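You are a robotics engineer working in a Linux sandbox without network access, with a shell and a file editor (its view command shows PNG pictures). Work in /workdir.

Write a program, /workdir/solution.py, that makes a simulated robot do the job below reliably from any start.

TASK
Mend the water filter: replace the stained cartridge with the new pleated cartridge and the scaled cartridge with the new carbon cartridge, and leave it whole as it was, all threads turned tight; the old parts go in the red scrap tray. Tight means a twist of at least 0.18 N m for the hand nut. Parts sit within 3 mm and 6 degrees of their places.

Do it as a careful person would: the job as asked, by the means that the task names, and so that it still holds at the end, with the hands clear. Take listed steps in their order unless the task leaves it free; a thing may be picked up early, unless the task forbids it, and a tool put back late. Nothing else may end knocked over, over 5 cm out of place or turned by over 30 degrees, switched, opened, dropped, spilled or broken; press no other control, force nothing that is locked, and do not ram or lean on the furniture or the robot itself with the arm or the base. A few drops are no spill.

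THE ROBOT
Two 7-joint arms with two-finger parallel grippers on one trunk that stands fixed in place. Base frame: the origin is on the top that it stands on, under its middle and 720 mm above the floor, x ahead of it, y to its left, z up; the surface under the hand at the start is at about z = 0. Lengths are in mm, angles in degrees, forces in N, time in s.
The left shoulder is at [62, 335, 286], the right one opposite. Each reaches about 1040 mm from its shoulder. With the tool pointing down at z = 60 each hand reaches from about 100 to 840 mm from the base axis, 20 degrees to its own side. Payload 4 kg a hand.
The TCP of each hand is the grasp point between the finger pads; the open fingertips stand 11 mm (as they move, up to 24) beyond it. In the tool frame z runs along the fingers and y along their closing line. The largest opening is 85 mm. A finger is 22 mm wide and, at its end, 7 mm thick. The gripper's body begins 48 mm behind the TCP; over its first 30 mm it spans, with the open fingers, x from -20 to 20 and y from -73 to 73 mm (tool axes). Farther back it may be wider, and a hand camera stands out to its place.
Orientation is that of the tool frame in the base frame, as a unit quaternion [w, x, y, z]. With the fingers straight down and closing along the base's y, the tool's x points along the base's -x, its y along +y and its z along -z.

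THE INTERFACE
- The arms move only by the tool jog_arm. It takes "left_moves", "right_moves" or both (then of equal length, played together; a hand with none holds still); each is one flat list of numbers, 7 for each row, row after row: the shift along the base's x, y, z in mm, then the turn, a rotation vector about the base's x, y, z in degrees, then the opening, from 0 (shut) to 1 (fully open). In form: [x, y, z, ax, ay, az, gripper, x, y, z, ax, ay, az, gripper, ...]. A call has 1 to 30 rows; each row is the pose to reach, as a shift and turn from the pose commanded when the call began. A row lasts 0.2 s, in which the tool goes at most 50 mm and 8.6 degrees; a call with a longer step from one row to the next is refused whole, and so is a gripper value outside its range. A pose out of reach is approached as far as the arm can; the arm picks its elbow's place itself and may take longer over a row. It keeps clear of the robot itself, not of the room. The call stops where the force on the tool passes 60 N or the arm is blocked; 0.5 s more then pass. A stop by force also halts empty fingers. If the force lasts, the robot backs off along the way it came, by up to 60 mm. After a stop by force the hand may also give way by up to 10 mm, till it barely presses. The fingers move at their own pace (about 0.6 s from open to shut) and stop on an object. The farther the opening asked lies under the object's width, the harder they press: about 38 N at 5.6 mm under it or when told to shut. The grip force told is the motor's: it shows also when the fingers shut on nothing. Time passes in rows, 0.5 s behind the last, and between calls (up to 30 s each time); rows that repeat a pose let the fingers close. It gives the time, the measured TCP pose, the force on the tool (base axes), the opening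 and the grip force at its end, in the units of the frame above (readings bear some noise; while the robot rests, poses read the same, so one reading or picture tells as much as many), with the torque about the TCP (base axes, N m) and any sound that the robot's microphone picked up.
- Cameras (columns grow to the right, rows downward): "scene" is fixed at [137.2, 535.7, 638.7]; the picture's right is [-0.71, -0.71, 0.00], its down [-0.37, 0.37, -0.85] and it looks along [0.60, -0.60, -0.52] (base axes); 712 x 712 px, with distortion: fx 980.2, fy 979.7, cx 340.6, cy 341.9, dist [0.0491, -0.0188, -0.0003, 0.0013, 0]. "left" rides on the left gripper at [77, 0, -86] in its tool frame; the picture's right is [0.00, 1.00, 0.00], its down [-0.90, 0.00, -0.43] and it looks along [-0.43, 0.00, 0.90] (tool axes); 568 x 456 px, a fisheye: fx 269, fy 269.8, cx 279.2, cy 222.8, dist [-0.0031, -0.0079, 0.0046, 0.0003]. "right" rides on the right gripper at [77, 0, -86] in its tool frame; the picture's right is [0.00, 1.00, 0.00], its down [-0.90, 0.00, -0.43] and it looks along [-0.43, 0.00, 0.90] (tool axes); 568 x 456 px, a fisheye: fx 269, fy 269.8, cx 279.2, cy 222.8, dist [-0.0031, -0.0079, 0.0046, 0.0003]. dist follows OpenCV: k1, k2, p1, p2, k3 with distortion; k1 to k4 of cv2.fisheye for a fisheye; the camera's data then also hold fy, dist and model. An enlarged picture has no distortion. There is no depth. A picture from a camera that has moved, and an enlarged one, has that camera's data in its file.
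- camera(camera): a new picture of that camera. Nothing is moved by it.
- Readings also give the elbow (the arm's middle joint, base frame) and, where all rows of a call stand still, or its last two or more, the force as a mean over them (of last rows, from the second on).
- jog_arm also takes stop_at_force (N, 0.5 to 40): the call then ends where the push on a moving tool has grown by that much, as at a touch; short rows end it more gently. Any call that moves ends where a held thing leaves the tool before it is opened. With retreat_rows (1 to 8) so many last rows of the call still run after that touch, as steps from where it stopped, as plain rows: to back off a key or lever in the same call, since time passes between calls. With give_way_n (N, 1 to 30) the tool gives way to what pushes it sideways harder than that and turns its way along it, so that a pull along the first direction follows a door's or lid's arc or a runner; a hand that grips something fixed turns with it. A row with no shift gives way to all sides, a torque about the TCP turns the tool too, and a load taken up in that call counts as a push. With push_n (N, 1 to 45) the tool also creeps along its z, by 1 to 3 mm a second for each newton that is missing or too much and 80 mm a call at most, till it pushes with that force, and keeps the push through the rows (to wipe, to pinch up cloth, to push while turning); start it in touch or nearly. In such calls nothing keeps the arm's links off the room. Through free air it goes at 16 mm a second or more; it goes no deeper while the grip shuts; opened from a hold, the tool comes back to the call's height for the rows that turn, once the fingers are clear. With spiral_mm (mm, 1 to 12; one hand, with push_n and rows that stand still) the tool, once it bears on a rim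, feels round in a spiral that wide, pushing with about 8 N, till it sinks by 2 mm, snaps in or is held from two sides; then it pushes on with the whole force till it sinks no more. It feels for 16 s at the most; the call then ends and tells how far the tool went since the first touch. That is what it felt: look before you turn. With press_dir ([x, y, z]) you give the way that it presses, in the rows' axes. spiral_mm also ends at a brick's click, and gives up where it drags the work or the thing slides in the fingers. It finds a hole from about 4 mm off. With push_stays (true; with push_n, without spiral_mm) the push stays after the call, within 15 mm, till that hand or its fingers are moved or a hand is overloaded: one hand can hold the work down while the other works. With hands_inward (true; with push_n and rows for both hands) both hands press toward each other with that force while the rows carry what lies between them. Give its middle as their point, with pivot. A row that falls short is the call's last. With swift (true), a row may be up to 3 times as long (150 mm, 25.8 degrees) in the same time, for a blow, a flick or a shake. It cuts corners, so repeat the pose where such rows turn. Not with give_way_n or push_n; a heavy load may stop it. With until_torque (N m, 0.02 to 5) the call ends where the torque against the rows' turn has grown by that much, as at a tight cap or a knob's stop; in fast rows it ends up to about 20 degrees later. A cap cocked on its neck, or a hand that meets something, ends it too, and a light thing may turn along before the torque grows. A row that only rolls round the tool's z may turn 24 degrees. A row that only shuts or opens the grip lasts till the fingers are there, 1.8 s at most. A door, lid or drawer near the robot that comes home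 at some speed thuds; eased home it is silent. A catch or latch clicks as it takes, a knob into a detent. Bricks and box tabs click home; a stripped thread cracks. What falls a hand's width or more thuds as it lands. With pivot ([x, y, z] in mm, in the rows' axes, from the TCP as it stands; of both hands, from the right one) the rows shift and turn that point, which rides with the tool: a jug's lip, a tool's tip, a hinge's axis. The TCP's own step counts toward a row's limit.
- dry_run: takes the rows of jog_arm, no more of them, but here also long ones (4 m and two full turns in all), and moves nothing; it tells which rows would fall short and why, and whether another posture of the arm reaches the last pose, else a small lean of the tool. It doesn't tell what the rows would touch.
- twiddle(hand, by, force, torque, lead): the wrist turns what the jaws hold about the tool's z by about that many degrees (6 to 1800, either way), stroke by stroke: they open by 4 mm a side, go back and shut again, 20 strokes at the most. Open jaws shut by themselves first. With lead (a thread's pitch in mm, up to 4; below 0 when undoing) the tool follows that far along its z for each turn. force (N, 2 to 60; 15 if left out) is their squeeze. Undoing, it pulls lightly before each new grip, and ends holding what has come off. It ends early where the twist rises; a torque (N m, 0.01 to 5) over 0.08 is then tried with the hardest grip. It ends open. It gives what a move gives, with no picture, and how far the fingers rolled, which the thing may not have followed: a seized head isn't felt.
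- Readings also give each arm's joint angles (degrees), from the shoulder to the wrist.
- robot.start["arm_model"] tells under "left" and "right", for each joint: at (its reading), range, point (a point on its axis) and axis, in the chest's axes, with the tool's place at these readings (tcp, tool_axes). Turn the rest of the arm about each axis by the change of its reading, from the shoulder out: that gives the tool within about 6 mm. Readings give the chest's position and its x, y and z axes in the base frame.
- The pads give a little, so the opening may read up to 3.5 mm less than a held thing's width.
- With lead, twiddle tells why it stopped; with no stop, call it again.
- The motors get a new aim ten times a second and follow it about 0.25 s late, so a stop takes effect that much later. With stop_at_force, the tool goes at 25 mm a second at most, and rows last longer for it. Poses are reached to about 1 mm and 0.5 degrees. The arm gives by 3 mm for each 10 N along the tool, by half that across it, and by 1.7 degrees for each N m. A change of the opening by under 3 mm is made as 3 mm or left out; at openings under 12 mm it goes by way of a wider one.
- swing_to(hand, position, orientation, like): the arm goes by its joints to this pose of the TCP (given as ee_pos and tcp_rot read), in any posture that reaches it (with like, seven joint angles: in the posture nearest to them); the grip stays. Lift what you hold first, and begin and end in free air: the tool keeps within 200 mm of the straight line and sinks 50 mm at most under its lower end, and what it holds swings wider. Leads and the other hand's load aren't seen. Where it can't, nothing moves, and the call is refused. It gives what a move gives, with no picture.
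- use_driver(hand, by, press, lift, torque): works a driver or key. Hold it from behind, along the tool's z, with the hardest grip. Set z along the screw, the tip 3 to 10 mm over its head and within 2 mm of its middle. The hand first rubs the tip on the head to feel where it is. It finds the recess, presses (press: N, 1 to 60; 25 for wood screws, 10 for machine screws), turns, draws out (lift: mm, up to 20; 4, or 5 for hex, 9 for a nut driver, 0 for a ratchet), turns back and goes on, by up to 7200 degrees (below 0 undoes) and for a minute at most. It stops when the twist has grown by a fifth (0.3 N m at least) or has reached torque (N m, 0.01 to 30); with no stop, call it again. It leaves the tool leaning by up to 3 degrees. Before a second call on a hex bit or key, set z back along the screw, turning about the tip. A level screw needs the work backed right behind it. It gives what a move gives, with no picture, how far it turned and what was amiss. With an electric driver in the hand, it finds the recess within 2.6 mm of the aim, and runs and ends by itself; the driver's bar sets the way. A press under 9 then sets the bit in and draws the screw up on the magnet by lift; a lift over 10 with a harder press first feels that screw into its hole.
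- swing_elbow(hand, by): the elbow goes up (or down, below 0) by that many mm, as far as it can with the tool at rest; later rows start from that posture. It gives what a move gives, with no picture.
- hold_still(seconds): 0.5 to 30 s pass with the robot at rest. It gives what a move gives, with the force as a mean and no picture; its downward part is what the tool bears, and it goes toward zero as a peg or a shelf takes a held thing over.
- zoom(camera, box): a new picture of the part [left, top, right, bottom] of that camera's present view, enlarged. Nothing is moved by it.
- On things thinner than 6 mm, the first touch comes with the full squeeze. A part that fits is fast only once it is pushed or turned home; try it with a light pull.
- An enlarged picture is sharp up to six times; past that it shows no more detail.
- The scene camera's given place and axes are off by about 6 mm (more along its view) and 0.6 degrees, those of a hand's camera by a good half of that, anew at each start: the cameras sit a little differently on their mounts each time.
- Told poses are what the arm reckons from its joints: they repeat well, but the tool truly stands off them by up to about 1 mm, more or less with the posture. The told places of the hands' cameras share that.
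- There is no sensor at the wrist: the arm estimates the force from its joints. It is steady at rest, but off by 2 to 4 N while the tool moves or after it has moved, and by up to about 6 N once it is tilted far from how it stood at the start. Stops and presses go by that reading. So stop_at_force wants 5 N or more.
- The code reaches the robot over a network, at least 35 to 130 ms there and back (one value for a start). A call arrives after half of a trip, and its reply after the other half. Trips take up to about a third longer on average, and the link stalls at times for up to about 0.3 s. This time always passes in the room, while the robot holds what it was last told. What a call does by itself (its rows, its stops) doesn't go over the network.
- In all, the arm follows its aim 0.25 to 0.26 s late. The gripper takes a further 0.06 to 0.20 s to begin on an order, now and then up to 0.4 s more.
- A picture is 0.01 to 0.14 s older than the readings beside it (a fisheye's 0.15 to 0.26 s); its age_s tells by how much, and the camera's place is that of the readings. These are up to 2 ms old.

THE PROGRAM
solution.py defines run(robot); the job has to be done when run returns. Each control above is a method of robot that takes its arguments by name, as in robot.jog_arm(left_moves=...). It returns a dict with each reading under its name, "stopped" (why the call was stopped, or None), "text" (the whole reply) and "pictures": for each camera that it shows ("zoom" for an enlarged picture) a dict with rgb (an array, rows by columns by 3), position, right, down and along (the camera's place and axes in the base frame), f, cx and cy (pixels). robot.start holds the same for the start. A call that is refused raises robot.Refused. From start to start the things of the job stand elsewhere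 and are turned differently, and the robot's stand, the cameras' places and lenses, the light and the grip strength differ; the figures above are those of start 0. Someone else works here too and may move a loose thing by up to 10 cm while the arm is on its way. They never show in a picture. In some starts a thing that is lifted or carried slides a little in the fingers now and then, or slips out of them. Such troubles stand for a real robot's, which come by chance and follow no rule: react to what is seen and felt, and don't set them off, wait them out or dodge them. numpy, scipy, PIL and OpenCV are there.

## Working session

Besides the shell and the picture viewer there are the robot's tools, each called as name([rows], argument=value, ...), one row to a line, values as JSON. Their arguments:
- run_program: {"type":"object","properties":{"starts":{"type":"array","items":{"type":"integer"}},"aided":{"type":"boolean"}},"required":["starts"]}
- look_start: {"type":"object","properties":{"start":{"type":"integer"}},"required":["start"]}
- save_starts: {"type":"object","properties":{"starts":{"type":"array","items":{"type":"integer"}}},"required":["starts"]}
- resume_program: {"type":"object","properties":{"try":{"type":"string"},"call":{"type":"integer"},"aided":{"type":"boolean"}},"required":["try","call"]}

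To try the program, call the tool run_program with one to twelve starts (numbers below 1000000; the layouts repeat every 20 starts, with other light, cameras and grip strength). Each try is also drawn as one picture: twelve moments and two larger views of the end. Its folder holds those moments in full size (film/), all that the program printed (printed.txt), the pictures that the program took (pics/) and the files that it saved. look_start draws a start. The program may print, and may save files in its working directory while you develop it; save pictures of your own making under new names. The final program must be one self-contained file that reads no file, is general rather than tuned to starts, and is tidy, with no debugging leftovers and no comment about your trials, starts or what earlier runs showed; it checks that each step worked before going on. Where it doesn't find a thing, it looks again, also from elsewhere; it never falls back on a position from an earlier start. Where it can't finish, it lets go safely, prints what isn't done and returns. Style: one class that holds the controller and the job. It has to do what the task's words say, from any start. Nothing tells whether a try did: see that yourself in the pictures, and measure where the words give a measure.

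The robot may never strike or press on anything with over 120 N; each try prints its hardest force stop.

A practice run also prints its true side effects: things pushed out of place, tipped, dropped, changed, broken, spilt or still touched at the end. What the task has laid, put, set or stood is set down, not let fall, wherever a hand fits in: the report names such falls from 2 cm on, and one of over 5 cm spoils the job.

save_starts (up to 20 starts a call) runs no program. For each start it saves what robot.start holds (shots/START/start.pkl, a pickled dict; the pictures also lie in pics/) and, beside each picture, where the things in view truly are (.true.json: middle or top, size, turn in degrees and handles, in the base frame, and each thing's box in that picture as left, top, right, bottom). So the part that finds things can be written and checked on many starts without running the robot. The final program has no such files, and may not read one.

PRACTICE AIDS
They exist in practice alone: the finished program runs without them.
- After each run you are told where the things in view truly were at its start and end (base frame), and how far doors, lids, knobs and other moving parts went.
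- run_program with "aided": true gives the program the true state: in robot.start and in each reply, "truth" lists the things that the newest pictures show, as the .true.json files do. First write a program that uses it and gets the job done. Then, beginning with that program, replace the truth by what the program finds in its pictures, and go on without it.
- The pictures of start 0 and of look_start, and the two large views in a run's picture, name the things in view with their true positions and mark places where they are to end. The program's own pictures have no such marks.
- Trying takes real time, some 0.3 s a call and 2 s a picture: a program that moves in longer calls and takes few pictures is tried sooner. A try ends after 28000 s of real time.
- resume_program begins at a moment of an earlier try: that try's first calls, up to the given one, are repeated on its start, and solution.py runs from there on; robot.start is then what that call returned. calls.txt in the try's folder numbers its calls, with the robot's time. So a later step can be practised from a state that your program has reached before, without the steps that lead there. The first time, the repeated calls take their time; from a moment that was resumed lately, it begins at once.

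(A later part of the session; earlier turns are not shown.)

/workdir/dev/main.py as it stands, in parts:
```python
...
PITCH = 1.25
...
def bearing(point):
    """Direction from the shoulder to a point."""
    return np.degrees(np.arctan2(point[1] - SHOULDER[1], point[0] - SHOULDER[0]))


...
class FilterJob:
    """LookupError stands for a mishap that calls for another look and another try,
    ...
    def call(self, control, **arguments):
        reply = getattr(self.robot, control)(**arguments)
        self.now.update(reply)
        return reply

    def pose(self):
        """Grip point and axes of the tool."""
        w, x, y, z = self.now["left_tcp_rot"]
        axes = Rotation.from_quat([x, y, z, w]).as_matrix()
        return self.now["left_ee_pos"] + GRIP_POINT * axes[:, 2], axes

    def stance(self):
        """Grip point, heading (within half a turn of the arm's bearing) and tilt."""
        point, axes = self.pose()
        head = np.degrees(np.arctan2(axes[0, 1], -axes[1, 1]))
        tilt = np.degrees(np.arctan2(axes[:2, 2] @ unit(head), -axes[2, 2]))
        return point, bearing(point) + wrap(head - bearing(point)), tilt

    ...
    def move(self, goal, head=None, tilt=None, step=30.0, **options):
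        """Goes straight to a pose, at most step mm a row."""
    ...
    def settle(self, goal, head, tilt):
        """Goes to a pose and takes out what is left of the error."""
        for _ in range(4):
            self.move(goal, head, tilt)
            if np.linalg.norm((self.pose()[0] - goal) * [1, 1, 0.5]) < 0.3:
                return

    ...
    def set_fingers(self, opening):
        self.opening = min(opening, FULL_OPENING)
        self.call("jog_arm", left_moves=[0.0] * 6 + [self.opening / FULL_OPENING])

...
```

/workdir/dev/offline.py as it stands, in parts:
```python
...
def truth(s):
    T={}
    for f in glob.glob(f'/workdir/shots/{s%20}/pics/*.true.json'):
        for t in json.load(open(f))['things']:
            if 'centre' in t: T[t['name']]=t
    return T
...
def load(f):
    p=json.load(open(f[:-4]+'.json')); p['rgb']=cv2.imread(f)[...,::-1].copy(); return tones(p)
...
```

```bash
cd /workdir && grep -n twiddle runs/016_start4/calls.txt | cut -c1-150; grep -n twiddle runs/016_start2/calls.txt | cut -c1-150; python3 - <<'E'
import sys; sys.path.insert(0,'dev')
from offline import *
for s in range(0,20,1): print(s,truth(s)['hand nut']['yaw'],truth(s)['water filter foot']['yaw'] if 'water filter foot' in truth(s) else None,end=' | ')
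E
for s in 0 2 8; do grep -h "hand nut" runs/016_start$s/log.txt | grep PART | sed -n '1p;$p' | cut -c1-140; done; cat dev/exp3.py | head -60
```

```text
40:40 148.9 s twiddle
47:47 236.4 s twiddle
54:54 272.4 s twiddle
350:350 800.4 s twiddle
355:355 872.6 s twiddle
361:361 923.6 s twiddle
36:36 148.7 s twiddle
43:43 236.1 s twiddle
50:50 272.7 s twiddle
337:337 785.3 s twiddle
343:343 859.0 s twiddle
346:346 936.7 s twiddle
352:352 1021.9 s twiddle
0 -180.0 None | 1 -180.0 None | 2 -180.0 -180.0 | 3 -90.0 -90.0 | 4 -180.0 None | 5 -90.0 -90.0 | 6 -180.0 -180.0 | 7 -180.0 -180.0 | 8 -180.0 -180.0 | 9 -90.0 -90.0 | 10 -90.0 -90.0 | 11 -180.0 -180.0 | 12 -180.0 None | 13 -180.0 -180.0 | 14 -180.0 -180.0 | 15 -90.0 -90.0 | 16 -90.0 -90.0 | 17 -90.0 -90.0 | 18 -90.0 -90.0 | 19 -90.0 -90.0 | 59 PART hand nut hand base 160.9 hand [639.9  15.2 177.4] T[640.0, 15.0] z[162.0, 181.0] tilt0 yaw-161.0
367 PART hand nut hand base 157.3 hand [640.   15.4 173.8] T[640.0, 15.0] z[157.0, 177.0] tilt0 yaw88.0
52 PART hand nut hand base 161.8 hand [639.4  14.6 178.3] T[640.0, 15.0] z[162.0, 182.0] tilt0 yaw-163.0
336 PART hand nut hand base 161.8 hand [639.6  15.  178.3] T[640.0, 16.0] z[162.0, 182.0] tilt1 yaw58.0
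54 PART hand nut hand base 162.1 hand [639.6  15.2 178.6] T[640.0, 16.0] z[162.0, 182.0] tilt0 yaw-161.0
340 PART hand nut hand base 157.9 hand [641.7  13.9 174.4] T[640.0, 15.0] z[157.0, 177.0] tilt0 yaw58.0
import time
def short(r): return ' | '.join(l[:110] for l in r['text'].split('\n') if not l.startswith(('right','chest','left_','left j')))
def run(robot):
    b=B(robot); h='left'; b.grip[h]=0.75
    def snap(P,half=50):
        p=b.cam(h); u=proj(p,P)[0]; return b.zoom(h,[u[0]-half,u[1]-half,u[0]+half,u[1]+half])
    def tr(*names):
        T=b.truth()
        for n in names: print('     ',T.get(n))
    def at(x,y,z,R): return np.array([x,y,z])-8*R[:,2]
    def show(tag):
        l=b.last; print(b.n,tag,l['clock'],l['left_ee_pos'],l['left_ft_force'],l['left_moment'],l['left_opening'],(l['stopped'] or '')[:90])
    def down(p,f=8):
        r=b.go(h,p,v=5,stop_at_force=f); show('down')
    def swing(p,R,br):
        q=ik(h,p,R,br); r=b.take(robot.swing_to(hand=h,position=[float(v) for v in p],orientation=quat(R),like=[float(v) for v in q])); show('swing')
    t0=time.time()
    def roll(deg,step,g,dz=0,hold=2,**kw):
        n=max(1,int(np.ceil(abs(deg)/step))); rows=[]
        for i in list(range(1,n+1))+[n]*hold: rows+=[0,0,dz*i/n,0,0,deg*i/n,g]
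        r=b.take(robot.jog_arm(left_moves=rows,**kw)); l=b.last; R=b.pose(h)[1]
        y=b.truth().get('hand nut',{}); f=b.truth().get('water filter foot',{})
        print('roll',deg,'t',l['clock'],int(time.time()-t0),'hd %.1f tilt %.1f'%(np.degrees(np.arctan2(R[1,0],R[0,0])),np.degrees(np.arccos(-R[2,2]))),l['left_ee_pos'],l['left_ft_force'],l['left_moment'][2],l['left_opening'],'J',l['left_joint angles'][2],l['left_joint angles'][6],'nut',y.get('yaw'),y.get('centre'),y.get('tilt'),'foot',f.get('yaw'),f.get('centre'),short(r)[14:])
        return r
    x,y,_=b.truth()['hand nut']['centre']
    b.go('right',[440,-310,690],orient(0,45))
    rad=np.degrees(np.arctan2(y-330,x-60)); p,R=b.pose(h)
    b.go(h,[x,y,240],R,g=0.62); hd=np.degrees(np.arctan2(R[1,0],R[0,0]))%360
    roll(rad+100-hd,22,0.62); roll(-257,22,0.62)
    R=tool(rad-157); b.go(h,[x,y,200],R); b.cam(h); b.go(h,[x,y,175],R); b.go(h,[x,y,175],R)
    z=175
    for i in range(9):
        roll(0,1,0,hold=0)
        if i==0: roll(45,6,0,push_n=15); roll(270,22.5,0,push_n=5)
        else: roll(315,22.5,0,push_n=5)
        if i==8: break
        roll(0,1,0.58,hold=0); roll(-315,22.5,0.58,hold=0); z=b.truth()['hand nut']['centre'][2]+15; b.go(h,[x,y,z],R)
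    roll(0,1,0,dz=30); snap([x,y,200]); R=tool(rad+158); b.go(h,[x,y,205],R); down([x,y,170])
    for i in range(9):
        r=roll(-315,22.5,0,push_n=6,until_torque=0.3)
        if r['stopped']: break
        roll(0,1,0.58,hold=0); roll(315,22.5,0.58,hold=0); z=b.truth()['hand nut']['centre'][2]+15; b.go(h,[x,y,z],R); roll(0,1,0,hold=0)
    roll(0,1,0.58); b.go(h,[x,y,175],tool(rad+158)); 
    for i in range(12):
        roll(0,1,0); r=roll(-15,3,0,push_n=20); roll(0,1,0); roll(0,1,0.58)
        if 'crack' in r['text']: break
```

```bash
cd /workdir && cat > dev/exp4.py <<'E'

def run(robot):
    np.set_printoptions(precision=2, suppress=True, linewidth=200)
    st=dict(robot.start); st.update(robot.camera(camera='left'))
    j=FilterJob(Record(start=st)); j.robot=robot; j.opening=52
    def look(tag):
        T={t['name']:t for t in robot.camera(camera='left')['truth']}
        n=T.get('hand nut',{}); f=T.get('water filter foot',{})
        p,h,t=j.stance()
        print(tag,'h %.1f'%h,p.round(1),'F',j.now['left_ft_force'],'Mz',j.now['left_moment'][2],'op',j.now['left_opening'],'nut',n.get('yaw'),n.get('centre'),'foot',f.get('yaw'),'collar',T.get('sealing collar',{}).get('yaw'),'crack' in j.now['text'],(j.now['stopped'] or '')[:60])
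    def roll(a,push,rate=4,hold=0):
        c=int(abs(a)/rate)+1
        rows=[v for i in [*range(1,c+1)]+[c]*hold for v in (0,0,0,0,0,a*i/c,0)]
        j.call('jog_arm',left_moves=[float(v) for v in rows],push_n=push,push_stays=True)
    xy=[640.2,14.5]
    j.settle([*xy,166.5],-40,0); look('at')
    j.set_fingers(0); look('shut')
    for i in range(7): roll(15,20); look('undo')
    for i in range(16):
        roll(-15,20); look('do')
        if 'crack' in j.now['text']: break
    j.call('hold_still',seconds=1); look('hold')
    j.set_fingers(52); look('open')
E
cat dev/main.py dev/exp4.py > solution.py
```

```text
(no output)
```

resume_program(try="016_start4", call=361, aided=true)

```text
start 4: the program ran to its end; ended at 967 s after 56 calls; force stops 0; side effects: wf collar is still touched; picture: runs/017_start4/film.png
truly, at the start (base frame, mm): new pleated cartridge middle [354.0, -46.0, 32.0], turned 103.0 degrees; new carbon cartridge middle [420.0, 25.0, 32.0], turned 177.0 degrees; filter bowl middle [640.0, 15.0, 85.0], turned 180.0 degrees; sealing collar middle [640.0, 15.0, 142.0], turned 180.0 degrees; hand nut middle [640.0, 15.0, 160.0], turned -180.0 degrees; stained cartridge middle [640.0, 15.0, 62.0], turned -180.0 degrees; scaled cartridge middle [640.0, 15.0, 109.0], turned -180.0 degrees; red scrap tray top [830.0, 15.0, 12.0], turned -180.0 degrees
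truly, at the end (base frame, mm): new pleated cartridge middle [651.0, 20.0, 61.0], turned 159.0 degrees; new carbon cartridge middle [650.0, 20.0, 108.0], turned 149.0 degrees; filter bowl middle [651.0, 21.0, 84.0], turned 162.0 degrees; sealing collar middle [651.0, 20.0, 142.0], turned -179.0 degrees; hand nut middle [651.0, 20.0, 160.0], turned 23.0 degrees; stained cartridge middle [799.0, 11.0, 35.0], turned -145.0 degrees; scaled cartridge middle [855.0, 10.0, 35.0], turned 155.0 degrees; red scrap tray top [830.0, 15.0, 12.0], turned 180.0 degrees; water filter foot middle [651.0, 20.0, 90.0], turned 165.0 degrees; blue work board middle [640.0, -35.0, 4.0], turned 180.0 degrees; red scrap tray middle [830.0, 15.0, 23.0], turned 180.0 degrees; water filter leaflet middle [640.0, -327.0, 133.0], turned 180.0 degrees
60.0] foot 180.0 collar -125.0 False 
undo h 64.6 [640.9  15.2 165. ] F [-5.0, 2.0, 21.2] Mz -0.09 op 35.0 nut 167.0 [640.0, 14.0, 160.0] foot 180.0 collar -112.0 False 
do h 50.0 [641.1  15.  164.9] F [-4.2, 4.0, 19.8] Mz 0.09 op 35.0 nut 153.0 [641.0, 14.0, 160.0] foot 180.0 collar -121.0 False 
do h 35.0 [641.5  14.7 165. ] F [-4.2, 2.6, 20.1] Mz 0.03 op 35.0 nut 138.0 [641.0, 14.0, 160.0] foot 180.0 collar -133.0 False 
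do h 19.8 [641.6  14.4 164.9] F [-4.0, 2.1, 19.7] Mz 0.25 op 35.0 nut 123.0 [641.0, 14.0, 160.0] foot 180.0 collar -146.0 False 
do h 4.9 [641.7  13.7 165. ] F [-4.9, 1.6, 19.2] Mz 0.12 op 35.0 nut 108.0 [641.0, 14.0, 160.0] foot 180.0 collar -158.0 False 
do h -9.8 [641.8  13.4 165.1] F [-5.6, 2.3, 21.2] Mz 0.26 op 35.0 nut 94.0 [641.0, 14.0, 160.0] foot 179.0 collar -162.0 False 
do h -24.6 [641.7  13.1 164.8] F [-3.5, 1.5, 19.8] Mz 0.4 op 35.0 nut 79.0 [641.0, 14.0, 160.0] foot 179.0 collar -163.0 False 
do h -39.2 [641.6  13.  164.7] F [-4.0, 2.4, 20.0] Mz 0.51 op 35.0 nut 66.0 [641.0, 14.0, 160.0] foot 179.0 collar -163.0 False 
do h -54.1 [641.7  12.6 164.7] F [-1.8, 0.0, 18.9] Mz 0.73 op 35.0 nut 53.0 [641.0, 14.0, 160.0] foot 179.0 collar -163.0 False 
do h -69.2 [641.3  12.9 164.5] F [-5.4, 0.9, 19.3] Mz 0.55 op 35.7 nut 46.0 [641.0, 14.0, 160.0] foot 179.0 collar -163.0 False 
do h -84.7 [641.2  10.7 164.4] F [-3.1, -1.7, 19.3] Mz 0.4 op 35.3 nut 45.0 [641.0, 14.0, 160.0] foot 179.0 collar -164.0 False 
do h -99.2 [640.9  12.3 164.6] F [-4.5, 1.4, 18.9] Mz 0.44 op 35.7 nut 45.0 [641.0, 14.0, 159.0] foot 179.0 collar -164.0 False 
do h -114.7 [639.5  10.6 164.6] F [-6.4, -0.7, 20.6] Mz 0.33 op 35.3 nut 44.0 [641.0, 14.0, 159.0] foot 179.0 collar -164.0 False 
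do h -129.4 [638.4  11.  164.6] F [-8.7, -0.8, 20.3] Mz 0.32 op 35.7 nut 43.0 [642.0, 14.0, 160.0] foot 178.0 collar -165.0 False 
do h -144.5 [638.9  13.8 164.6] F [-8.7, 2.6, 19.8] Mz 0.59 op 35.7 nut 40.0 [643.0, 16.0, 160.0] foot 176.0 collar -168.0 False 
do h -159.4 [639.5  16.6 164.6] F [-8.5, 6.9, 19.3] Mz 0.44 op 35.0 nut 36.0 [645.0, 18.0, 160.0] foot 172.0 collar -171.0 False 
do h -173.6 [644.7  19.6 164.6] F [-1.9, 8.4, 19.7] Mz 0.72 op 35.0 nut 23.0 [651.0, 20.0, 159.0] foot 165.0 collar -179.0 False 
hold h -174.2 [644.8  19.6 164.6] F [-1.5, 8.4, 19.5] Mz 0.43 op 35.0 nut 23.0 [651.0, 20.0, 159.0] foot 165.0 collar -179.0 False 
open h -175.1 [644.5  18.2 157.7] F [2.4, 2.4, 10.6] Mz 0.1 op 55.5 nut 23.0 [651.0, 20.0, 160.0] foot 165.0 collar -179.0 False
```

```bash
cd /workdir && head -9 runs/017_start4/printed.txt | cut -c1-200
```

```text
at h -40.1 [640.2  14.4 166.4] F [1.1, 0.8, 1.5] Mz 0.11 op 53.6 nut 62.0 [640.0, 14.0, 160.0] foot 178.0 collar -164.0 False 
shut h -40.2 [640.   14.4 166.1] F [0.4, -0.2, 0.6] Mz 0.02 op 35.3 nut 62.0 [640.0, 14.0, 160.0] foot 178.0 collar -164.0 False 
undo h -25.5 [639.9  14.1 165.8] F [-6.4, 3.1, 18.5] Mz -0.09 op 35.3 nut 75.0 [640.0, 14.0, 160.0] foot 179.0 collar -165.0 False 
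undo h -10.4 [640.7  14.1 164.9] F [-5.8, 4.4, 19.4] Mz 0.03 op 35.3 nut 91.0 [640.0, 14.0, 160.0] foot 179.0 collar -164.0 False 
undo h 4.7 [641.1  14.3 164.8] F [-5.5, 2.7, 18.8] Mz -0.1 op 35.3 nut 106.0 [640.0, 14.0, 160.0] foot 179.0 collar -162.0 False 
undo h 19.3 [641.2  14.5 164.8] F [-5.5, 3.3, 20.5] Mz 0.02 op 35.3 nut 121.0 [640.0, 14.0, 160.0] foot 180.0 collar -151.0 False 
undo h 34.6 [641.2  14.9 165. ] F [-5.7, 3.9, 21.6] Mz -0.1 op 35.3 nut 137.0 [640.0, 14.0, 160.0] foot 180.0 collar -138.0 False 
undo h 49.5 [641.1  15.  165. ] F [-5.0, 3.3, 20.6] Mz 0.08 op 35.0 nut 152.0 [640.0, 14.0, 160.0] foot 180.0 collar -125.0 False 
undo h 64.6 [640.9  15.2 165. ] F [-5.0, 2.0, 21.2] Mz -0.09 op 35.0 nut 167.0 [640.0, 14.0, 160.0] foot 180.0 collar -112.0 False 
```

```bash
cd /workdir && ls runs/016_start4/pics | grep png | tr '\n' ' '; cat dev/mont.py; ls runs/017_start4/pics | grep png | head -3
```

```text
000_left.png 000_right.png 000_scene.png 005_left.png 007_left.png 010_left.png 012_zoom.png 015_zoom.png 019_zoom.png 022_zoom.png 024_zoom.png 030_zoom.png 071_zoom.png 073_zoom.png 075_left.png 078_zoom.png 080_zoom.png 084_zoom.png 090_zoom.png 101_zoom.png 103_zoom.png 106_left.png 108_zoom.png 112_zoom.png 117_zoom.png 122_zoom.png 133_zoom.png 135_zoom.png 137_left.png 140_zoom.png 144_zoom.png 148_zoom.png 153_zoom.png 165_zoom.png 167_zoom.png 169_left.png 172_zoom.png 174_zoom.png 178_zoom.png 183_zoom.png 195_zoom.png 197_zoom.png 199_left.png 202_zoom.png 204_zoom.png 208_zoom.png 213_zoom.png 224_zoom.png 226_zoom.png 228_zoom.png 229_zoom.png 233_zoom.png 238_zoom.png 242_zoom.png 248_zoom.png 256_zoom.png 258_zoom.png 260_zoom.png 261_zoom.png 266_zoom.png 270_zoom.png 275_zoom.png 280_zoom.png 288_zoom.png 290_zoom.png 292_zoom.png 293_zoom.png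 298_zoom.png 311_zoom.png 315_zoom.png 322_zoom.png 330_zoom.png 332_zoom.png 334_zoom.png 335_zoom.png 340_zoom.png 345_zoom.png 349_zoom.png 355_zoom.png 366_zoom.png 369_zoom.png 371_zoom.png 372_zoom.png 377_zoom.png 382_zoom.png 491_left.png 492_scene.png import sys,cv2,numpy as np
out=sys.argv[1]; cols=int(sys.argv[2]); S=int(sys.argv[3]); fs=sys.argv[4:]
ims=[]
for f in fs:
    im=cv2.imread(f); k=S/max(im.shape[:2]); im=cv2.resize(im,None,fx=k,fy=k,interpolation=cv2.INTER_AREA if k<1 else cv2.INTER_CUBIC)
    c=np.zeros((S,S,3),np.uint8); c[:im.shape[0],:im.shape[1]]=im[:S,:S]; cv2.putText(c,f.split('/')[-1][:-4],(3,14),0,0.45,(0,255,255),1); ims.append(c)
while len(ims)%cols: ims.append(np.zeros((S,S,3),np.uint8))
cv2.imwrite(out,np.vstack([np.hstack(ims[i:i+cols]) for i in range(0,len(ims),cols)]))
399_left.png
402_left.png
404_left.png
```

```bash
cd /workdir && P=runs/016_start4/pics; python3 dev/mont.py tmp/m0.png 4 330 $P/030_zoom.png $P/071_zoom.png $P/084_zoom.png $P/369_zoom.png $P/122_zoom.png $P/135_zoom.png $P/290_zoom.png $P/298_zoom.png $P/153_zoom.png $P/224_zoom.png $P/226_zoom.png $P/228_zoom.png
```

```text
(no output)
```

View /workdir/tmp/m0.png

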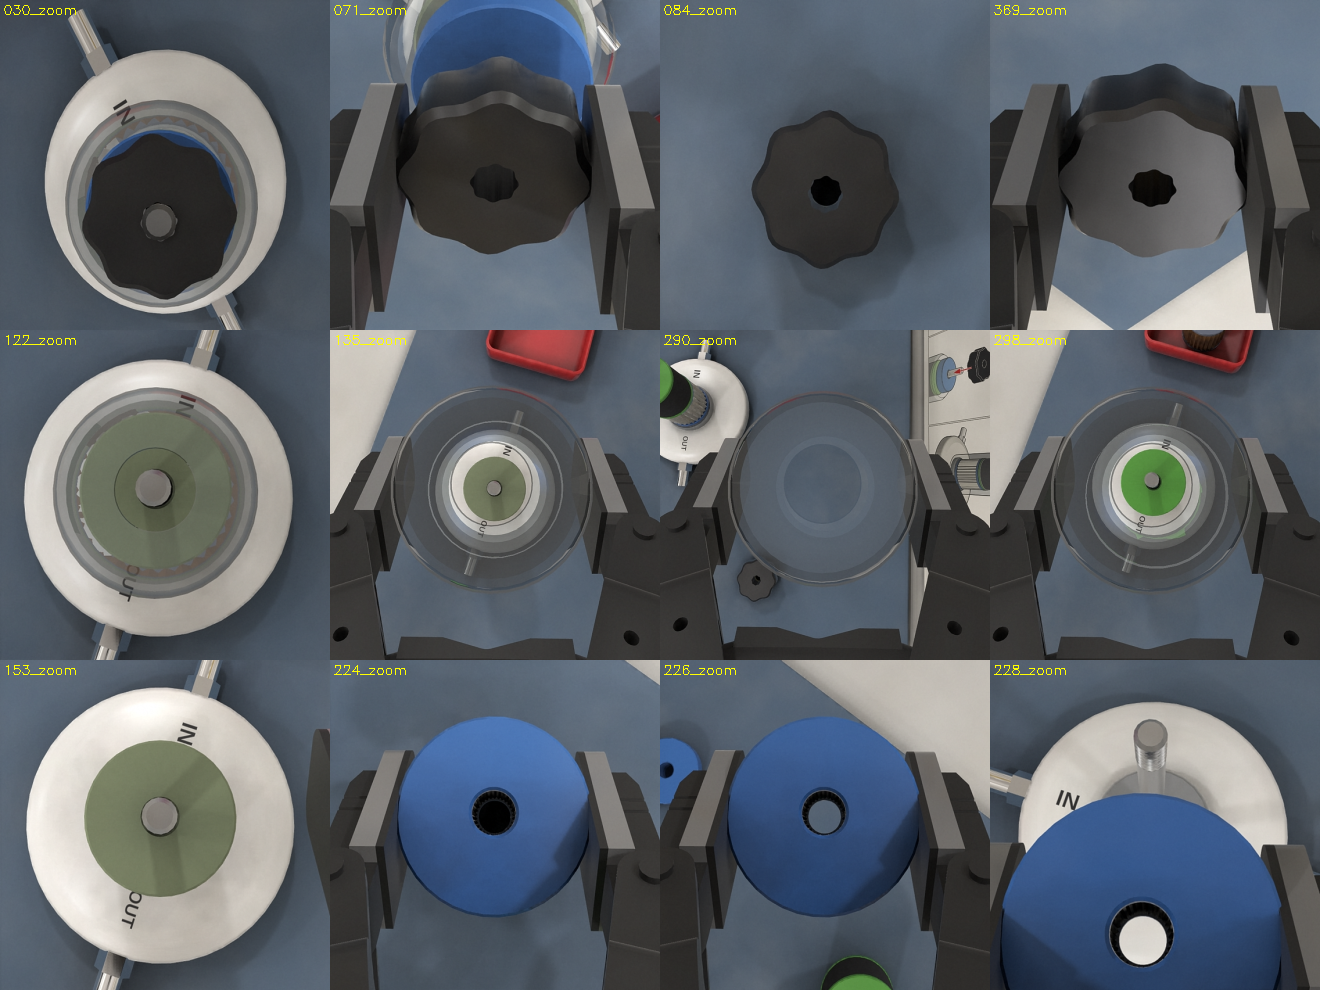

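```bash
cd /workdir && cat > dev/exp4.py <<'E'

def run(robot):
    np.set_printoptions(precision=2, suppress=True, linewidth=200)
    st=dict(robot.start); st.update(robot.camera(camera='left'))
    j=FilterJob(Record(start=st)); j.robot=robot; j.opening=52
    def look(tag):
        T={t['name']:t for t in robot.camera(camera='left')['truth']}
        n=T.get('hand nut',{}); f=T.get('water filter foot',{})
        p,h,t=j.stance()
        print(tag,'h %.1f'%h,p.round(1),'nut',n.get('yaw'),n.get('centre'),'foot',f.get('yaw'),'collar',T.get('sealing collar',{}).get('yaw'),(j.now['stopped'] or '')[:60])
    def roll(a,push,rate=4,hold=0):
        c=int(abs(a)/rate)+1
        rows=[v for i in [*range(1,c+1)]+[c]*hold for v in (0,0,0,0,0,a*i/c,0)]
        j.call('jog_arm',left_moves=[float(v) for v in rows],push_n=push)
    xy=[640.2,14.5]
    for i in range(14):
        j.move([*xy,178],-30,0); j.move([*xy,171],-30,0); j.move([*xy,171],-30,0)
        j.set_fingers(0); roll(-15,10)
        a=j.now['left_moment'][2]; F=j.now['left_ft_force']; op=j.now['left_opening']; c='crack' in j.now['text']
        j.set_fingers(52); b=j.now['left_moment'][2]
        look('twist %.2f (%.2f-%.2f) F %s op %.1f %s'%(a-b,a,b,F,op,c))
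E
cat dev/main.py dev/exp4.py > solution.py
```

```text
(no output)
```

resume_program(try="016_start4", call=361, aided=true)

```text
start 4: the program ran to its end; ended at 1035 s after 99 calls; force stops 0; side effects: none; picture: runs/018_start4/film.png
truly, at the start (base frame, mm): new pleated cartridge middle [354.0, -46.0, 32.0], turned 103.0 degrees; new carbon cartridge middle [420.0, 25.0, 32.0], turned 177.0 degrees; filter bowl middle [640.0, 15.0, 85.0], turned 180.0 degrees; sealing collar middle [640.0, 15.0, 142.0], turned 180.0 degrees; hand nut middle [640.0, 15.0, 160.0], turned -180.0 degrees; stained cartridge middle [640.0, 15.0, 62.0], turned -180.0 degrees; scaled cartridge middle [640.0, 15.0, 109.0], turned -180.0 degrees; red scrap tray top [830.0, 15.0, 12.0], turned -180.0 degrees
truly, at the end (base frame, mm): new pleated cartridge middle [641.0, 15.0, 62.0], turned 172.0 degrees; new carbon cartridge middle [639.0, 14.0, 109.0], turned 162.0 degrees; filter bowl middle [640.0, 14.0, 84.0], turned 177.0 degrees; sealing collar middle [641.0, 14.0, 142.0], turned -167.0 degrees; hand nut middle [640.0, 15.0, 160.0], turned 29.0 degrees; stained cartridge middle [799.0, 11.0, 36.0], turned -145.0 degrees; scaled cartridge middle [855.0, 10.0, 36.0], turned 155.0 degrees; red scrap tray top [830.0, 15.0, 12.0], turned -180.0 degrees; water filter foot middle [640.0, 15.0, 90.0], turned 178.0 degrees; blue work board middle [640.0, -35.0, 4.0], turned 180.0 degrees; red scrap tray middle [830.0, 15.0, 23.0], turned -180.0 degrees; water filter leaflet middle [640.0, -327.0, 133.0], turned 180.0 degrees
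twist 0.19 (0.25-0.06) F [-0.8, 1.1, 7.9] op 35.7 False h -44.5 [640.7  13.7 170.8] nut 52.0 [640.0, 14.0, 160.0] foot 178.0 collar -164.0 
twist 0.32 (0.33-0.01) F [-2.1, 1.1, 9.5] op 35.7 False h -44.0 [640.   14.5 171.3] nut 38.0 [640.0, 14.0, 160.0] foot 178.0 collar -164.0 
twist 0.39 (0.45-0.06) F [-0.6, -0.1, 9.1] op 35.0 False h -43.9 [641.4  13.4 170.9] nut 32.0 [640.0, 14.0, 160.0] foot 178.0 collar -165.0 
twist 0.36 (0.50-0.14) F [-2.2, -0.1, 7.9] op 35.0 False h -44.4 [640.3  14.  169.5] nut 31.0 [640.0, 14.0, 160.0] foot 178.0 collar -165.0 
twist 0.30 (0.12--0.18) F [1.6, 0.2, 7.6] op 35.0 False h -44.2 [641.8  12.9 170.1] nut 31.0 [640.0, 15.0, 160.0] foot 178.0 collar -165.0 
twist 0.30 (0.45-0.15) F [0.6, -0.3, 8.7] op 35.0 False h -44.2 [641.4  13.3 169.9] nut 31.0 [640.0, 15.0, 160.0] foot 178.0 collar -165.0 
twist 0.34 (0.36-0.02) F [-0.2, 0.5, 8.1] op 35.0 False h -44.3 [641.2  13.3 169.3] nut 30.0 [640.0, 15.0, 160.0] foot 178.0 collar -166.0 
twist 0.26 (0.38-0.12) F [-0.6, 0.5, 8.5] op 35.0 False h -44.4 [640.7  13.8 169.9] nut 30.0 [640.0, 15.0, 160.0] foot 178.0 collar -166.0 
twist 0.28 (0.42-0.14) F [2.3, -0.1, 9.0] op 35.0 False h -44.4 [640.9  13.5 169.3] nut 30.0 [640.0, 15.0, 160.0] foot 178.0 collar -166.0 
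twist 0.24 (0.35-0.11) F [0.9, -0.4, 9.2] op 35.0 False h -44.5 [640.7  13.5 170.2] nut 30.0 [640.0, 15.0, 160.0] foot 178.0 collar -166.0 
twist 0.15 (0.19-0.04) F [0.0, 0.4, 7.6] op 35.0 False h -44.4 [640.9  13.7 169.8] nut 29.0 [640.0, 15.0, 160.0] foot 178.0 collar -166.0 
twist 0.14 (0.25-0.11) F [0.7, 1.3, 7.7] op 35.0 False h -44.4 [641.7  13.  169.6] nut 29.0 [640.0, 15.0, 160.0] foot 178.0 collar -167.0 
twist 0.13 (0.36-0.23) F [-0.5, -0.4, 7.0] op 35.0 False h -44.6 [641.3  13.1 169.9] nut 29.0 [640.0, 15.0, 160.0] foot 178.0 collar -167.0 
twist 0.14 (0.31-0.17) F [-0.6, -1.7, 7.0] op 35.0 False h -44.5 [641.   13.8 170. ] nut 29.0 [640.0, 15.0, 160.0] foot 178.0 collar -167.0
```

```bash
cd /workdir && for s in 0 2 8 4; do echo == $s; grep twiddle runs/016_start$s/log.txt | sed -E 's/F \[.*Mz/Mz/' | cut -c1-300; done; python3 - <<'E'
import pickle
for s in (0,2,8):
    L=pickle.load(open(f'/workdir/runs/016_start{s}/log.pkl','rb')); T=L[-1]['T']; print(s,T['hand nut']['yaw'],T['water filter foot']['yaw'])
E
grep -h "heard" runs/016_start*/log.txt | sed -E 's/.*heard/heard/' | cut -c1-30 | sort | uniq -c
```

```text
== 0
44    twiddle {'by': -900, 'force': 15, 'lead': -1.25} t156/235 [639.8  15.3 169.5] h142 t0.2 Mz -0.03 op 51.6 J [  36   57   26   41  -22   86 -162]  fingers rolled: -890.0 | strokes: 6 
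51    twiddle {'by': -900, 'force': 15, 'lead': -1.25} t243/425 [640.1  15.1 173.3] h141 t-0.2 Mz 0.01 op 52.1 J [  36   56   25   41  -21   85 -161]  fingers rolled: -890.0 | strokes: 6 
57    twiddle {'by': -900, 'force': 15, 'lead': -1.25} t278/496 [639.9  15.2 177.5] h142 t0.1 Mz -0.29 op 35.6 J [  36   56   26   40  -21   86 -162] it has come off its thread and is still held fingers rolled: -350.0 | strokes: 3 
368    twiddle {'by': 900, 'force': 15, 'lead': 1.25, 'torque': 0.15} t830/1224 [640.8  15.1 170.9] h-199 t-0.7 Mz 0.2 op 53.7 J [ 20  58 -30  41  25  84 160]  fingers rolled: 890.0 | strokes: 6 
374    twiddle {'by': 900, 'force': 15, 'lead': 1.25, 'torque': 0.15} t903/1340 [640.3  15.  167.9] h-199 t-0.4 Mz -0.05 op 53.2 J [ 20  58 -30  41  26  85 160]  fingers rolled: 890.0 | strokes: 6 
379    twiddle {'by': 900, 'force': 15, 'lead': 1.25, 'torque': 0.15} t952/1423 [639.4  15.2 166.5] h0 t-0.1 Mz -0.07 op 51.6 J [ 30  56   5  41  -4  84 -27] the twist at the wrist rose to the torque asked for fingers rolled: 389.0 | strokes: 5 
== 2
36    twiddle {'by': -900, 'force': 15, 'lead': -1.25} t149/215 [639.7  14.3 169.7] h141 t-0.8 Mz -0.08 op 51.5 J [  37   56   27   43  -22   84 -160]  fingers rolled: -890.0 | strokes: 6 
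43    twiddle {'by': -900, 'force': 15, 'lead': -1.25} t236/375 [639.7  14.5 173. ] h141 t-0.6 Mz -0.01 op 53.6 J [  36   56   26   42  -22   85 -161]  fingers rolled: -890.0 | strokes: 6 
50    twiddle {'by': -900, 'force': 15, 'lead': -1.25} t273/444 [639.4  14.6 178.4] h141 t0.2 Mz -0.02 op 35.6 J [  36   56   26   40  -21   87 -161] it has come off its thread and is still held fingers rolled: -350.0 | strokes: 3 
337    twiddle {'by': 900, 'force': 15, 'lead': 1.25, 'torque': 0.15} t785/1198 [638.7  15.6 179.4] h-198 t0.1 Mz -0.04 op 52.9 J [ 20  58 -31  39  26  87 160]  fingers rolled: 890.0 | strokes: 6 
343    twiddle {'by': 900, 'force': 15, 'lead': 1.25, 'torque': 0.15} t859/1321 [639.2  14.8 169.4] h-198 t-0.1 Mz 0.04 op 58.3 J [ 20  58 -30  40  26  86 159]  fingers rolled: 890.0 | strokes: 6 
346    twiddle {'by': 900, 'force': 15, 'lead': 1.25, 'torque': 0.15} t937/1511 [639.8  14.8 165.4] h-199 t0.0 Mz 0.01 op 51.5 J [ 19  59 -31  41  26  85 160]  fingers rolled: 890.0 | strokes: 6 
352    twiddle {'by': 900, 'force': 15, 'lead': 1.25, 'torque': 0.15} t1022/1672 [639.5  14.8 165.2] h-139 t-0.0 Mz 0.02 op 53.6 J [ 22  57 -21  41  18  84 103] the twist at the wrist rose to the torque asked for fingers rolled: 851.0 | strokes: 7 
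== 8
38    twiddle {'by': -900, 'force': 15, 'lead': -1.25} t149/249 [639.9  14.6 169.6] h142 t-0.1 Mz -0.1 op 51.4 J [  36   57   26   41  -22   85 -161]  fingers rolled: -890.0 | strokes: 6 
45    twiddle {'by': -900, 'force': 15, 'lead': -1.25} t238/434 [639.9  14.7 172.6] h141 t0.5 Mz -0.03 op 53.3 J [  36   57   25   40  -21   87 -161]  fingers rolled: -890.0 | strokes: 6 
52    twiddle {'by': -900, 'force': 15, 'lead': -1.25} t274/513 [639.7  15.2 178.7] h142 t0.4 Mz -0.15 op 35.9 J [  36   56   25   40  -21   87 -162] it has come off its thread and is still held fingers rolled: -350.0 | strokes: 3 
341    twiddle {'by': 900, 'force': 15, 'lead': 1.25, 'torque': 0.15} t791/1227 [639.7  15.4 171.5] h-198 t-0.5 Mz -0.05 op 53.3 J [ 18  58 -32  41  26  85 159]  fingers rolled: 890.0 | strokes: 6 
344    twiddle {'by': 900, 'force': 15, 'lead': 1.25, 'torque': 0.15} t860/1347 [640.3  15.  168.2] h-199 t-0.1 Mz -0.16 op 52.5 J [ 19  59 -32  41  26  85 160]  fingers rolled: 890.0 | strokes: 6 
348    twiddle {'by': 900, 'force': 15, 'lead': 1.25, 'torque': 0.15} t908/1429 [640.1  14.9 165.2] h-39 t-0.0 Mz -0.05 op 51.4 J [28 56 -3 42  3 83  9] the twist at the wrist rose to the torque asked for fingers rolled: 364.0 | strokes: 5 
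== 4
40    twiddle {'by': -900, 'force': 15, 'lead': -1.25} t149/206 [639.6  15.7 169.3] h141 t0.5 Mz -0.16 op 53.6 J [  36   57   27   41  -22   86 -160]  fingers rolled: -890.0 | strokes: 6 
47    twiddle {'by': -900, 'force': 15, 'lead': -1.25} t236/398 [639.8  15.5 173.6] h141 t0.0 Mz -0.01 op 52.1 J [  36   56   25   41  -21   86 -161]  fingers rolled: -890.0 | strokes: 6 
54    twiddle {'by': -900, 'force': 15, 'lead': -1.25} t272/468 [639.3  14.8 178. ] h141 t-0.2 Mz 0.07 op 35.7 J [  36   56   26   41  -21   86 -161] it has come off its thread and is still held fingers rolled: -350.0 | strokes: 3 
350    twiddle {'by': 900, 'force': 15, 'lead': 1.25, 'torque': 0.15} t800/1211 [639.1  14.5 170.9] h-199 t-0.5 Mz 0.09 op 51.7 J [ 20  58 -30  41  26  85 160]  fingers rolled: 890.0 | strokes: 6 
355    twiddle {'by': 900, 'force': 15, 'lead': 1.25, 'torque': 0.15} t873/1315 [639.3  14.8 167.1] h-199 t0.1 Mz -0.02 op 53.6 J [ 20  59 -31  40  26  86 160]  fingers rolled: 890.0 | strokes: 6 
361    twiddle {'by': 900, 'force': 15, 'lead': 1.25, 'torque': 0.15} t924/1397 [639.5  14.7 166.8] h-3 t0.0 Mz 0.11 op 53.6 J [ 29  55   3  42  -3  82 -24] the twist at the wrist rose to the torque asked for fingers rolled: 389.0 | strokes: 5 
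0 7.0 177.0
2 8.0 173.0
8 -25.0 179.0
      1 heard: thud T[466.0, 3.0] z[8.
```

```bash
cd /workdir && cat > dev/exp4.py <<'E'

import time
def run(robot):
    np.set_printoptions(precision=2, suppress=True, linewidth=200)
    st=dict(robot.start); st.update(robot.camera(camera='left'))
    j=FilterJob(Record(start=st)); j.robot=robot; j.opening=52; t0=time.time()
    def show(tag):
        p,h,t=j.stance(); r=j.now
        extra = ' | '.join(x[:60] for x in r['text'].split('\n') if not x.startswith(('right', 'chest', 'left_', 'left j', 'clock', 'stopped', 'truth')))
        print(tag,int(r['clock']),int(time.time()-t0),'h %.0f'%h,p.round(1),np.round(r['left_joint angles']).astype(int),r['left_opening'],(r['stopped'] or '')[:40],extra)
    xy=[285.5,39.0]; b=bearing(xy); z=168
    for i in range(9):
        j.opening=52
        j.move([*xy,z],b-80,0); j.move([*xy,z],b-80,0)
        if i>=2: j.call('swing_elbow',hand='left',by=100)
        if i<4: show('at')
        r=j.call('twiddle',hand='left',by=-180 if i<5 else -360,force=15,lead=-PITCH); show('tw')
        z=j.pose()[0][2]
        if r['stopped']: break
E
cat dev/main.py dev/exp4.py > solution.py
```

```text
(no output)
```

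resume_program(try="016_start5", call=33, aided=false)

```text
start 5: the program ran to its end; ended at 299 s after 43 calls; force stops 0; side effects: wf nut is still touched; picture: runs/019_start5/film.png
truly, at the start (base frame, mm): new pleated cartridge middle [293.0, -90.0, 32.0], turned -37.0 degrees; new carbon cartridge middle [276.0, -264.0, 32.0], turned -117.0 degrees; filter bowl middle [285.0, 40.0, 85.0], turned -90.0 degrees; sealing collar middle [285.0, 40.0, 142.0], turned -90.0 degrees; hand nut middle [285.0, 40.0, 160.0], turned -90.0 degrees; stained cartridge middle [285.0, 40.0, 62.0], turned -90.0 degrees; scaled cartridge middle [285.0, 40.0, 109.0], turned -90.0 degrees; red scrap tray top [285.0, 230.0, 12.0], turned -90.0 degrees; red scrap tray middle [285.0, 230.0, 23.0], turned -90.0 degrees; water filter foot middle [285.0, 40.0, 90.0], turned -90.0 degrees; blue work board middle [335.0, 40.0, 4.0], turned -90.0 degrees; water filter leaflet middle [635.0, 60.0, 133.0], turned -89.0 degrees
truly, at the end (base frame, mm): new pleated cartridge middle [293.0, -90.0, 32.0], turned -37.0 degrees; new carbon cartridge middle [276.0, -264.0, 32.0], turned -117.0 degrees; filter bowl middle [285.0, 40.0, 85.0], turned -90.0 degrees; sealing collar middle [286.0, 39.0, 143.0], turned -90.0 degrees; hand nut middle [285.0, 40.0, 172.0], turned 87.0 degrees; stained cartridge middle [285.0, 40.0, 62.0], turned -90.0 degrees; scaled cartridge middle [286.0, 39.0, 109.0], turned -90.0 degrees; red scrap tray top [285.0, 230.0, 12.0], turned -90.0 degrees; water filter foot middle [285.0, 40.0, 90.0], turned -90.0 degrees; blue work board middle [335.0, 40.0, 4.0], turned -90.0 degrees; red scrap tray middle [285.0, 230.0,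 23.0], turned -90.0 degrees; water filter leaflet middle [635.0, 60.0, 133.0], turned -89.0 degrees
at 70 2 h -132 [285.7  39.6 167.8] [ 38  19 -18 112   8  50  72] 52.0  
tw 82 35 h 48 [285.6  39.3 168.6] [ 66  18  18 113  -7  51 -92] 53.6  fingers rolled: -180.0 | strokes: 2
at 90 40 h -133 [285.7  38.9 168.7] [ 35  19 -21 112   9  50  71] 53.6  
tw 101 70 h 48 [285.6  39.3 169.1] [ 64  18  15 113  -6  51 -93] 53.6  fingers rolled: -180.0 | strokes: 2
at 110 76 h -132 [285.5  38.9 169. ] [ 34  20 -24 111  10  52  70] 53.6  left hand out of reach, approached as far as the arm can: ro
tw 122 107 h 48 [285.8  39.5 169.8] [ 63  17  13 113  -5  50 -94] 53.6  fingers rolled: -180.0 | strokes: 2
at 130 114 h -132 [286.1  38.5 169.5] [ 32  20 -26 111  11  52  69] 53.6  left hand out of reach, approached as far as the arm can: ro
tw 142 139 h 48 [285.6  39.3 170.8] [ 61  17  11 112  -4  51 -95] 53.6  fingers rolled: -180.0 | strokes: 2
tw 162 169 h 48 [285.4  39.1 171.6] [ 59  17   9 112  -3  51 -96] 53.6  fingers rolled: -180.0 | strokes: 2
tw 201 234 h 48 [286.   39.3 173.6] [ 92  23  53 113 -22  56 -76] 53.6  fingers rolled: -360.0 | strokes: 3
tw 238 299 h 48 [285.1  38.7 175.1] [ 92  22  54 113 -22  55 -76] 53.6  fingers rolled: -360.0 | strokes: 3
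tw 276 362 h 48 [285.6  39.3 176.2] [ 92  22  53 113 -22  55 -76] 53.6  fingers rolled: -360.0 | strokes: 3
tw 298 404 h -183 [285.2  39.1 181.4] [ 107   50   98  113  -50   81 -172] 36.0 it has come off its thread and is still  fingers rolled: -310.0 | strokes: 2
```

```bash
cd /workdir && sed -n '/===== sealing collar rod/,/===== hand nut rod/p' runs/016_start0/log.txt | sed -E 's/ J \[[^]]*\]//; s/ Mz [-0-9.]*//' | cut -c1-210 | head -42; cat runs/016_start0/printed.txt; grep -B3 -A3 "out of reach" runs/016_start0/log.txt | cut -c1-330 | head -20
```

```text
282 ===== sealing collar rod
283    jog_arm  t637/972 [642.1  15.4 212.1] h16 t39.9 F [2.3, 2.0, -0.3] op 56.4   
284    jog_arm  t638/973 [642.5  15.6 289.1] h16 t40.1 F [0.7, 2.7, -0.4] op 56.4   
285    swing_to  t643/977 [443.9 -21.2 289.7] h-42 t0.0 F [3.2, 0.3, 0.8] op 56.4   
286    jog_arm {'stop_at_force': 8.0} t652/986 [445.3 -21.6  73.2] h-42 t0.0 F [1.6, 2.0, 0.3] op 56.4   
287    jog_arm {'stop_at_force': 8.0} t654/987 [443.3 -21.4  63. ] h-42 t0.0 F [2.5, 0.3, 0.4] op 56.4   
288 MEASURE [20.  22.3] guess [496.  -68.7] xy [496.4  -68.75] r 20.01 sup 1.00 sc 0.94
288 PART sealing collar board base 8.0 hand [443.3 -21.4  63. ] T[496.0, -69.0] z[8.0, 23.0] tilt0 yaw-164.0
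289    jog_arm  t655/989 [496.8 -68.5  47.9] h-43 t0.1 F [2.3, 0.9, 1.5] op 56.4   
290    jog_arm  t656/990 [496.3 -69.3  48. ] h-42 t0.1 F [2.4, 1.1, 0.7] op 56.4   
291    jog_arm  t657/991 [496.2 -69.3  47.8] h-43 t-0.4 F [2.9, 1.3, 0.7] op 56.4   
292    jog_arm  t658/992 [497.  -68.4  47.9] h-42 t0.0 F [2.7, 0.4, 0.0] op 56.4   
293    jog_arm {'stop_at_force': 8.0} t660/993 [495.6 -68.7  28.1] h-42 t0.0 F [2.2, 0.9, 2.5] op 56.4   
294    jog_arm  t660/994 [497.2 -68.8  28. ] h-43 t0.1 F [2.5, 0.5, 1.8] op 56.4   
295    jog_arm  t661/995 [495.7 -68.4  28.4] h-42 t0.0 F [3.2, -0.1, 0.9] op 56.4   
296    jog_arm  t662/996 [497.2 -68.6  27.9] h-43 t0.1 F [2.6, 0.2, 0.0] op 56.4   
297    jog_arm  t663/997 [496.2 -69.3  28. ] h-42 t-0.4 F [2.0, 0.8, 0.5] op 56.4   
298    jog_arm  t665/998 [496.2 -69.3  27.9] h-42 t-0.4 F [1.8, 1.0, 0.6] op 0.0   
299    jog_arm  t666/999 [496.2 -69.4  27.8] h-42 t-0.4 F [1.9, 0.7, 0.6] op 55.9   
300    jog_arm  t667/1000 [496.1 -69.4  27.8] h-42 t-0.4 F [1.9, 0.5, 0.6] op 55.9   
301    jog_arm  t669/1002 [496.2 -68.5 290.4] h-42 t-0.4 F [1.3, 2.4, 0.6] op 55.9   
302    swing_to  t671/1004 [444.2 -21.4 290.4] h-42 t0.0 F [1.9, 0.1, 1.0] op 55.9   
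303    jog_arm {'stop_at_force': 8.0} t680/1012 [445.3 -21.5  72.8] h-42 t-0.1 F [2.5, 1.9, 2.8] op 55.9   
304    jog_arm {'stop_at_force': 8.0} t682/1013 [444.6 -20.9  62.4] h-42 t-0.1 F [2.7, 0.6, 1.8] op 55.9   
305 MEASURE [20.  22.3] guess [496.4 -68.8] None
305 PART sealing collar board base 8.0 hand [444.6 -20.9  62.4] T[399.0, -45.0] z[8.0, 23.0] tilt0 yaw-164.0
306    jog_arm  t684/1016 [444.3 -21.4 290.8] h-42 t-0.0 F [1.2, 0.0, 0.6] op 55.9   
307 MEASURE [20.  22.3] guess [496.4 -68.8] xy [399.29 -44.36] r 19.99 sup 0.99 sc 0.95
307 PART sealing collar board base 8.0 hand [444.3 -21.4 290.8] T[399.0, -45.0] z[8.0, 23.0] tilt0 yaw-164.0
308    jog_arm  t685/1017 [444.4 -21.4 290.3] h-42 t-0.2 F [1.2, -0.1, 0.7] op 55.9   
309    swing_to  t688/1019 [384.8  24.2 290.3] h-78 t0.0 F [3.1, 0.3, 1.2] op 55.9   
310    jog_arm {'stop_at_force': 8.0} t697/1028 [383.7  23.7  72.3] h-78 t-0.1 F [1.9, 0.9, 1.4] op 55.9   
311    jog_arm {'stop_at_force': 8.0} t698/1029 [384.6  25.1  63.3] h-78 t0.1 F [2.3, 1.5, 2.3] op 55.9   
312 MEASURE [20.  22.3] guess [399.3 -44.4] xy [399.23 -44.97] r 20.00 sup 1.00 sc 0.94
312 PART sealing collar board base 8.0 hand [384.6  25.1  63.3] T[399.0, -45.0] z[8.0, 23.0] tilt0 yaw-164.0
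313    jog_arm  t700/1031 [399.1 -45.3  47.7] h-78 t-0.1 F [2.3, 1.7, -0.7] op 55.9   
314    jog_arm  t700/1031 [399.2 -45.2  48.1] h-78 t0.0 F [2.0, 2.0, -0.6] op 55.9   
315    jog_arm {'stop_at_force': 8.0} t702/1033 [399.5 -45.5  28.2] h-78 t0.0 F [1.6, 1.1, 1.0] op 55.9   
316    jog_arm  t703/1033 [399.6 -44.8  28.2] h-78 t0.3 F [2.5, 1.5, -0.3] op 55.9   
317    jog_arm  t704/1034 [399.4 -44.9  28. ] h-78 t-0.1 F [3.0, 1.1, 0.5] op 55.9   
318    jog_arm  t705/1036 [399.4 -44.9  28. ] h-78 t-0.1 F [3.3, 1.0, 0.5] op 39.7   
319 MEASURE [20.  22.3] guess [399.4 -44.9] xy [400.02 -44.85] r 19.98 sup 0.72 sc 0.72
lens [-1.11  3.54  5.89 -0.15 -0.02 -0.31] [640.72  15.43]
hand nut: the arm fell short
hand nut: the arm fell short
sealing collar: the fingers did not close on the sealing collar
sealing collar: the sealing collar has been moved
twist 0.13
twist 0.22
twist 0.26
twist 0.19
twist 0.42
calls 432 clock 1015.7 real 1562
18 LENS [-1.11  3.54  5.89 -0.15 -0.02 -0.31] [640.72  15.43]
18 ===== hand nut board
19    jog_arm  t42/34 [645.   10.8 214.3] h-28 t-0.2 F [2.2, 1.5, 0.0] Mz -0.04 op 51.3 J [ 26  58 -10  29   9  94  -3]   
20    jog_arm  t43/35 [645.1  10.9 277.9] h-28 t0.1 F [2.2, 1.8, 0.4] Mz -0.08 op 51.3 J [ 28  64  -9   3   9 113   0]  left hand out of reach, approached as far as the arm can: row 3 (row 3: joint 4 at its end (1 is at the shoulder); short by 13.0 mm and 0.0 degrees) 
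21    jog_arm  t44/36 [644.9  11.1 277.5] h-28 t-0.1 F [2.2, 1.7, 0.3] Mz -0.08 op 51.3 J [ 28  64  -9   3   9 113   0]   
22    jog_arm  t45/37 [644.7  11.2 278.9] h-28 t-0.1 F [2.1, 1.4, 0.7] Mz -0.12 op 51.3 J [ 28  65  -9   1   9 114   0]  left hand out of reach, approached as far as the arm can: row 1 (row 1: joint 4 at its end (1 is at the shoulder); short by 11.0 mm and 0.0 degrees) 
23    jog_arm  t46/38 [644.8  11.3 279.1] h-28 t0.1 F [2.0, 1.1, 0.7] Mz -0.13 op 51.3 J [ 28  65  -9   1   9 114   0]   
24    jog_arm  t50/40 [642.8  12.2 289. ] h-28 t0.4 F [0.7, 1.8, -0.5] Mz -0.06 op 51.3 J [ 28  64 -15   1  14 115   0]   
25    swing_to  t53/42 [578.8  48.3 290.4] h-29 t0.1 F [1.9, 1.1, -0.7] Mz -0.03 op 51.3 J [28 41 -1 48  1 91  0]   
```

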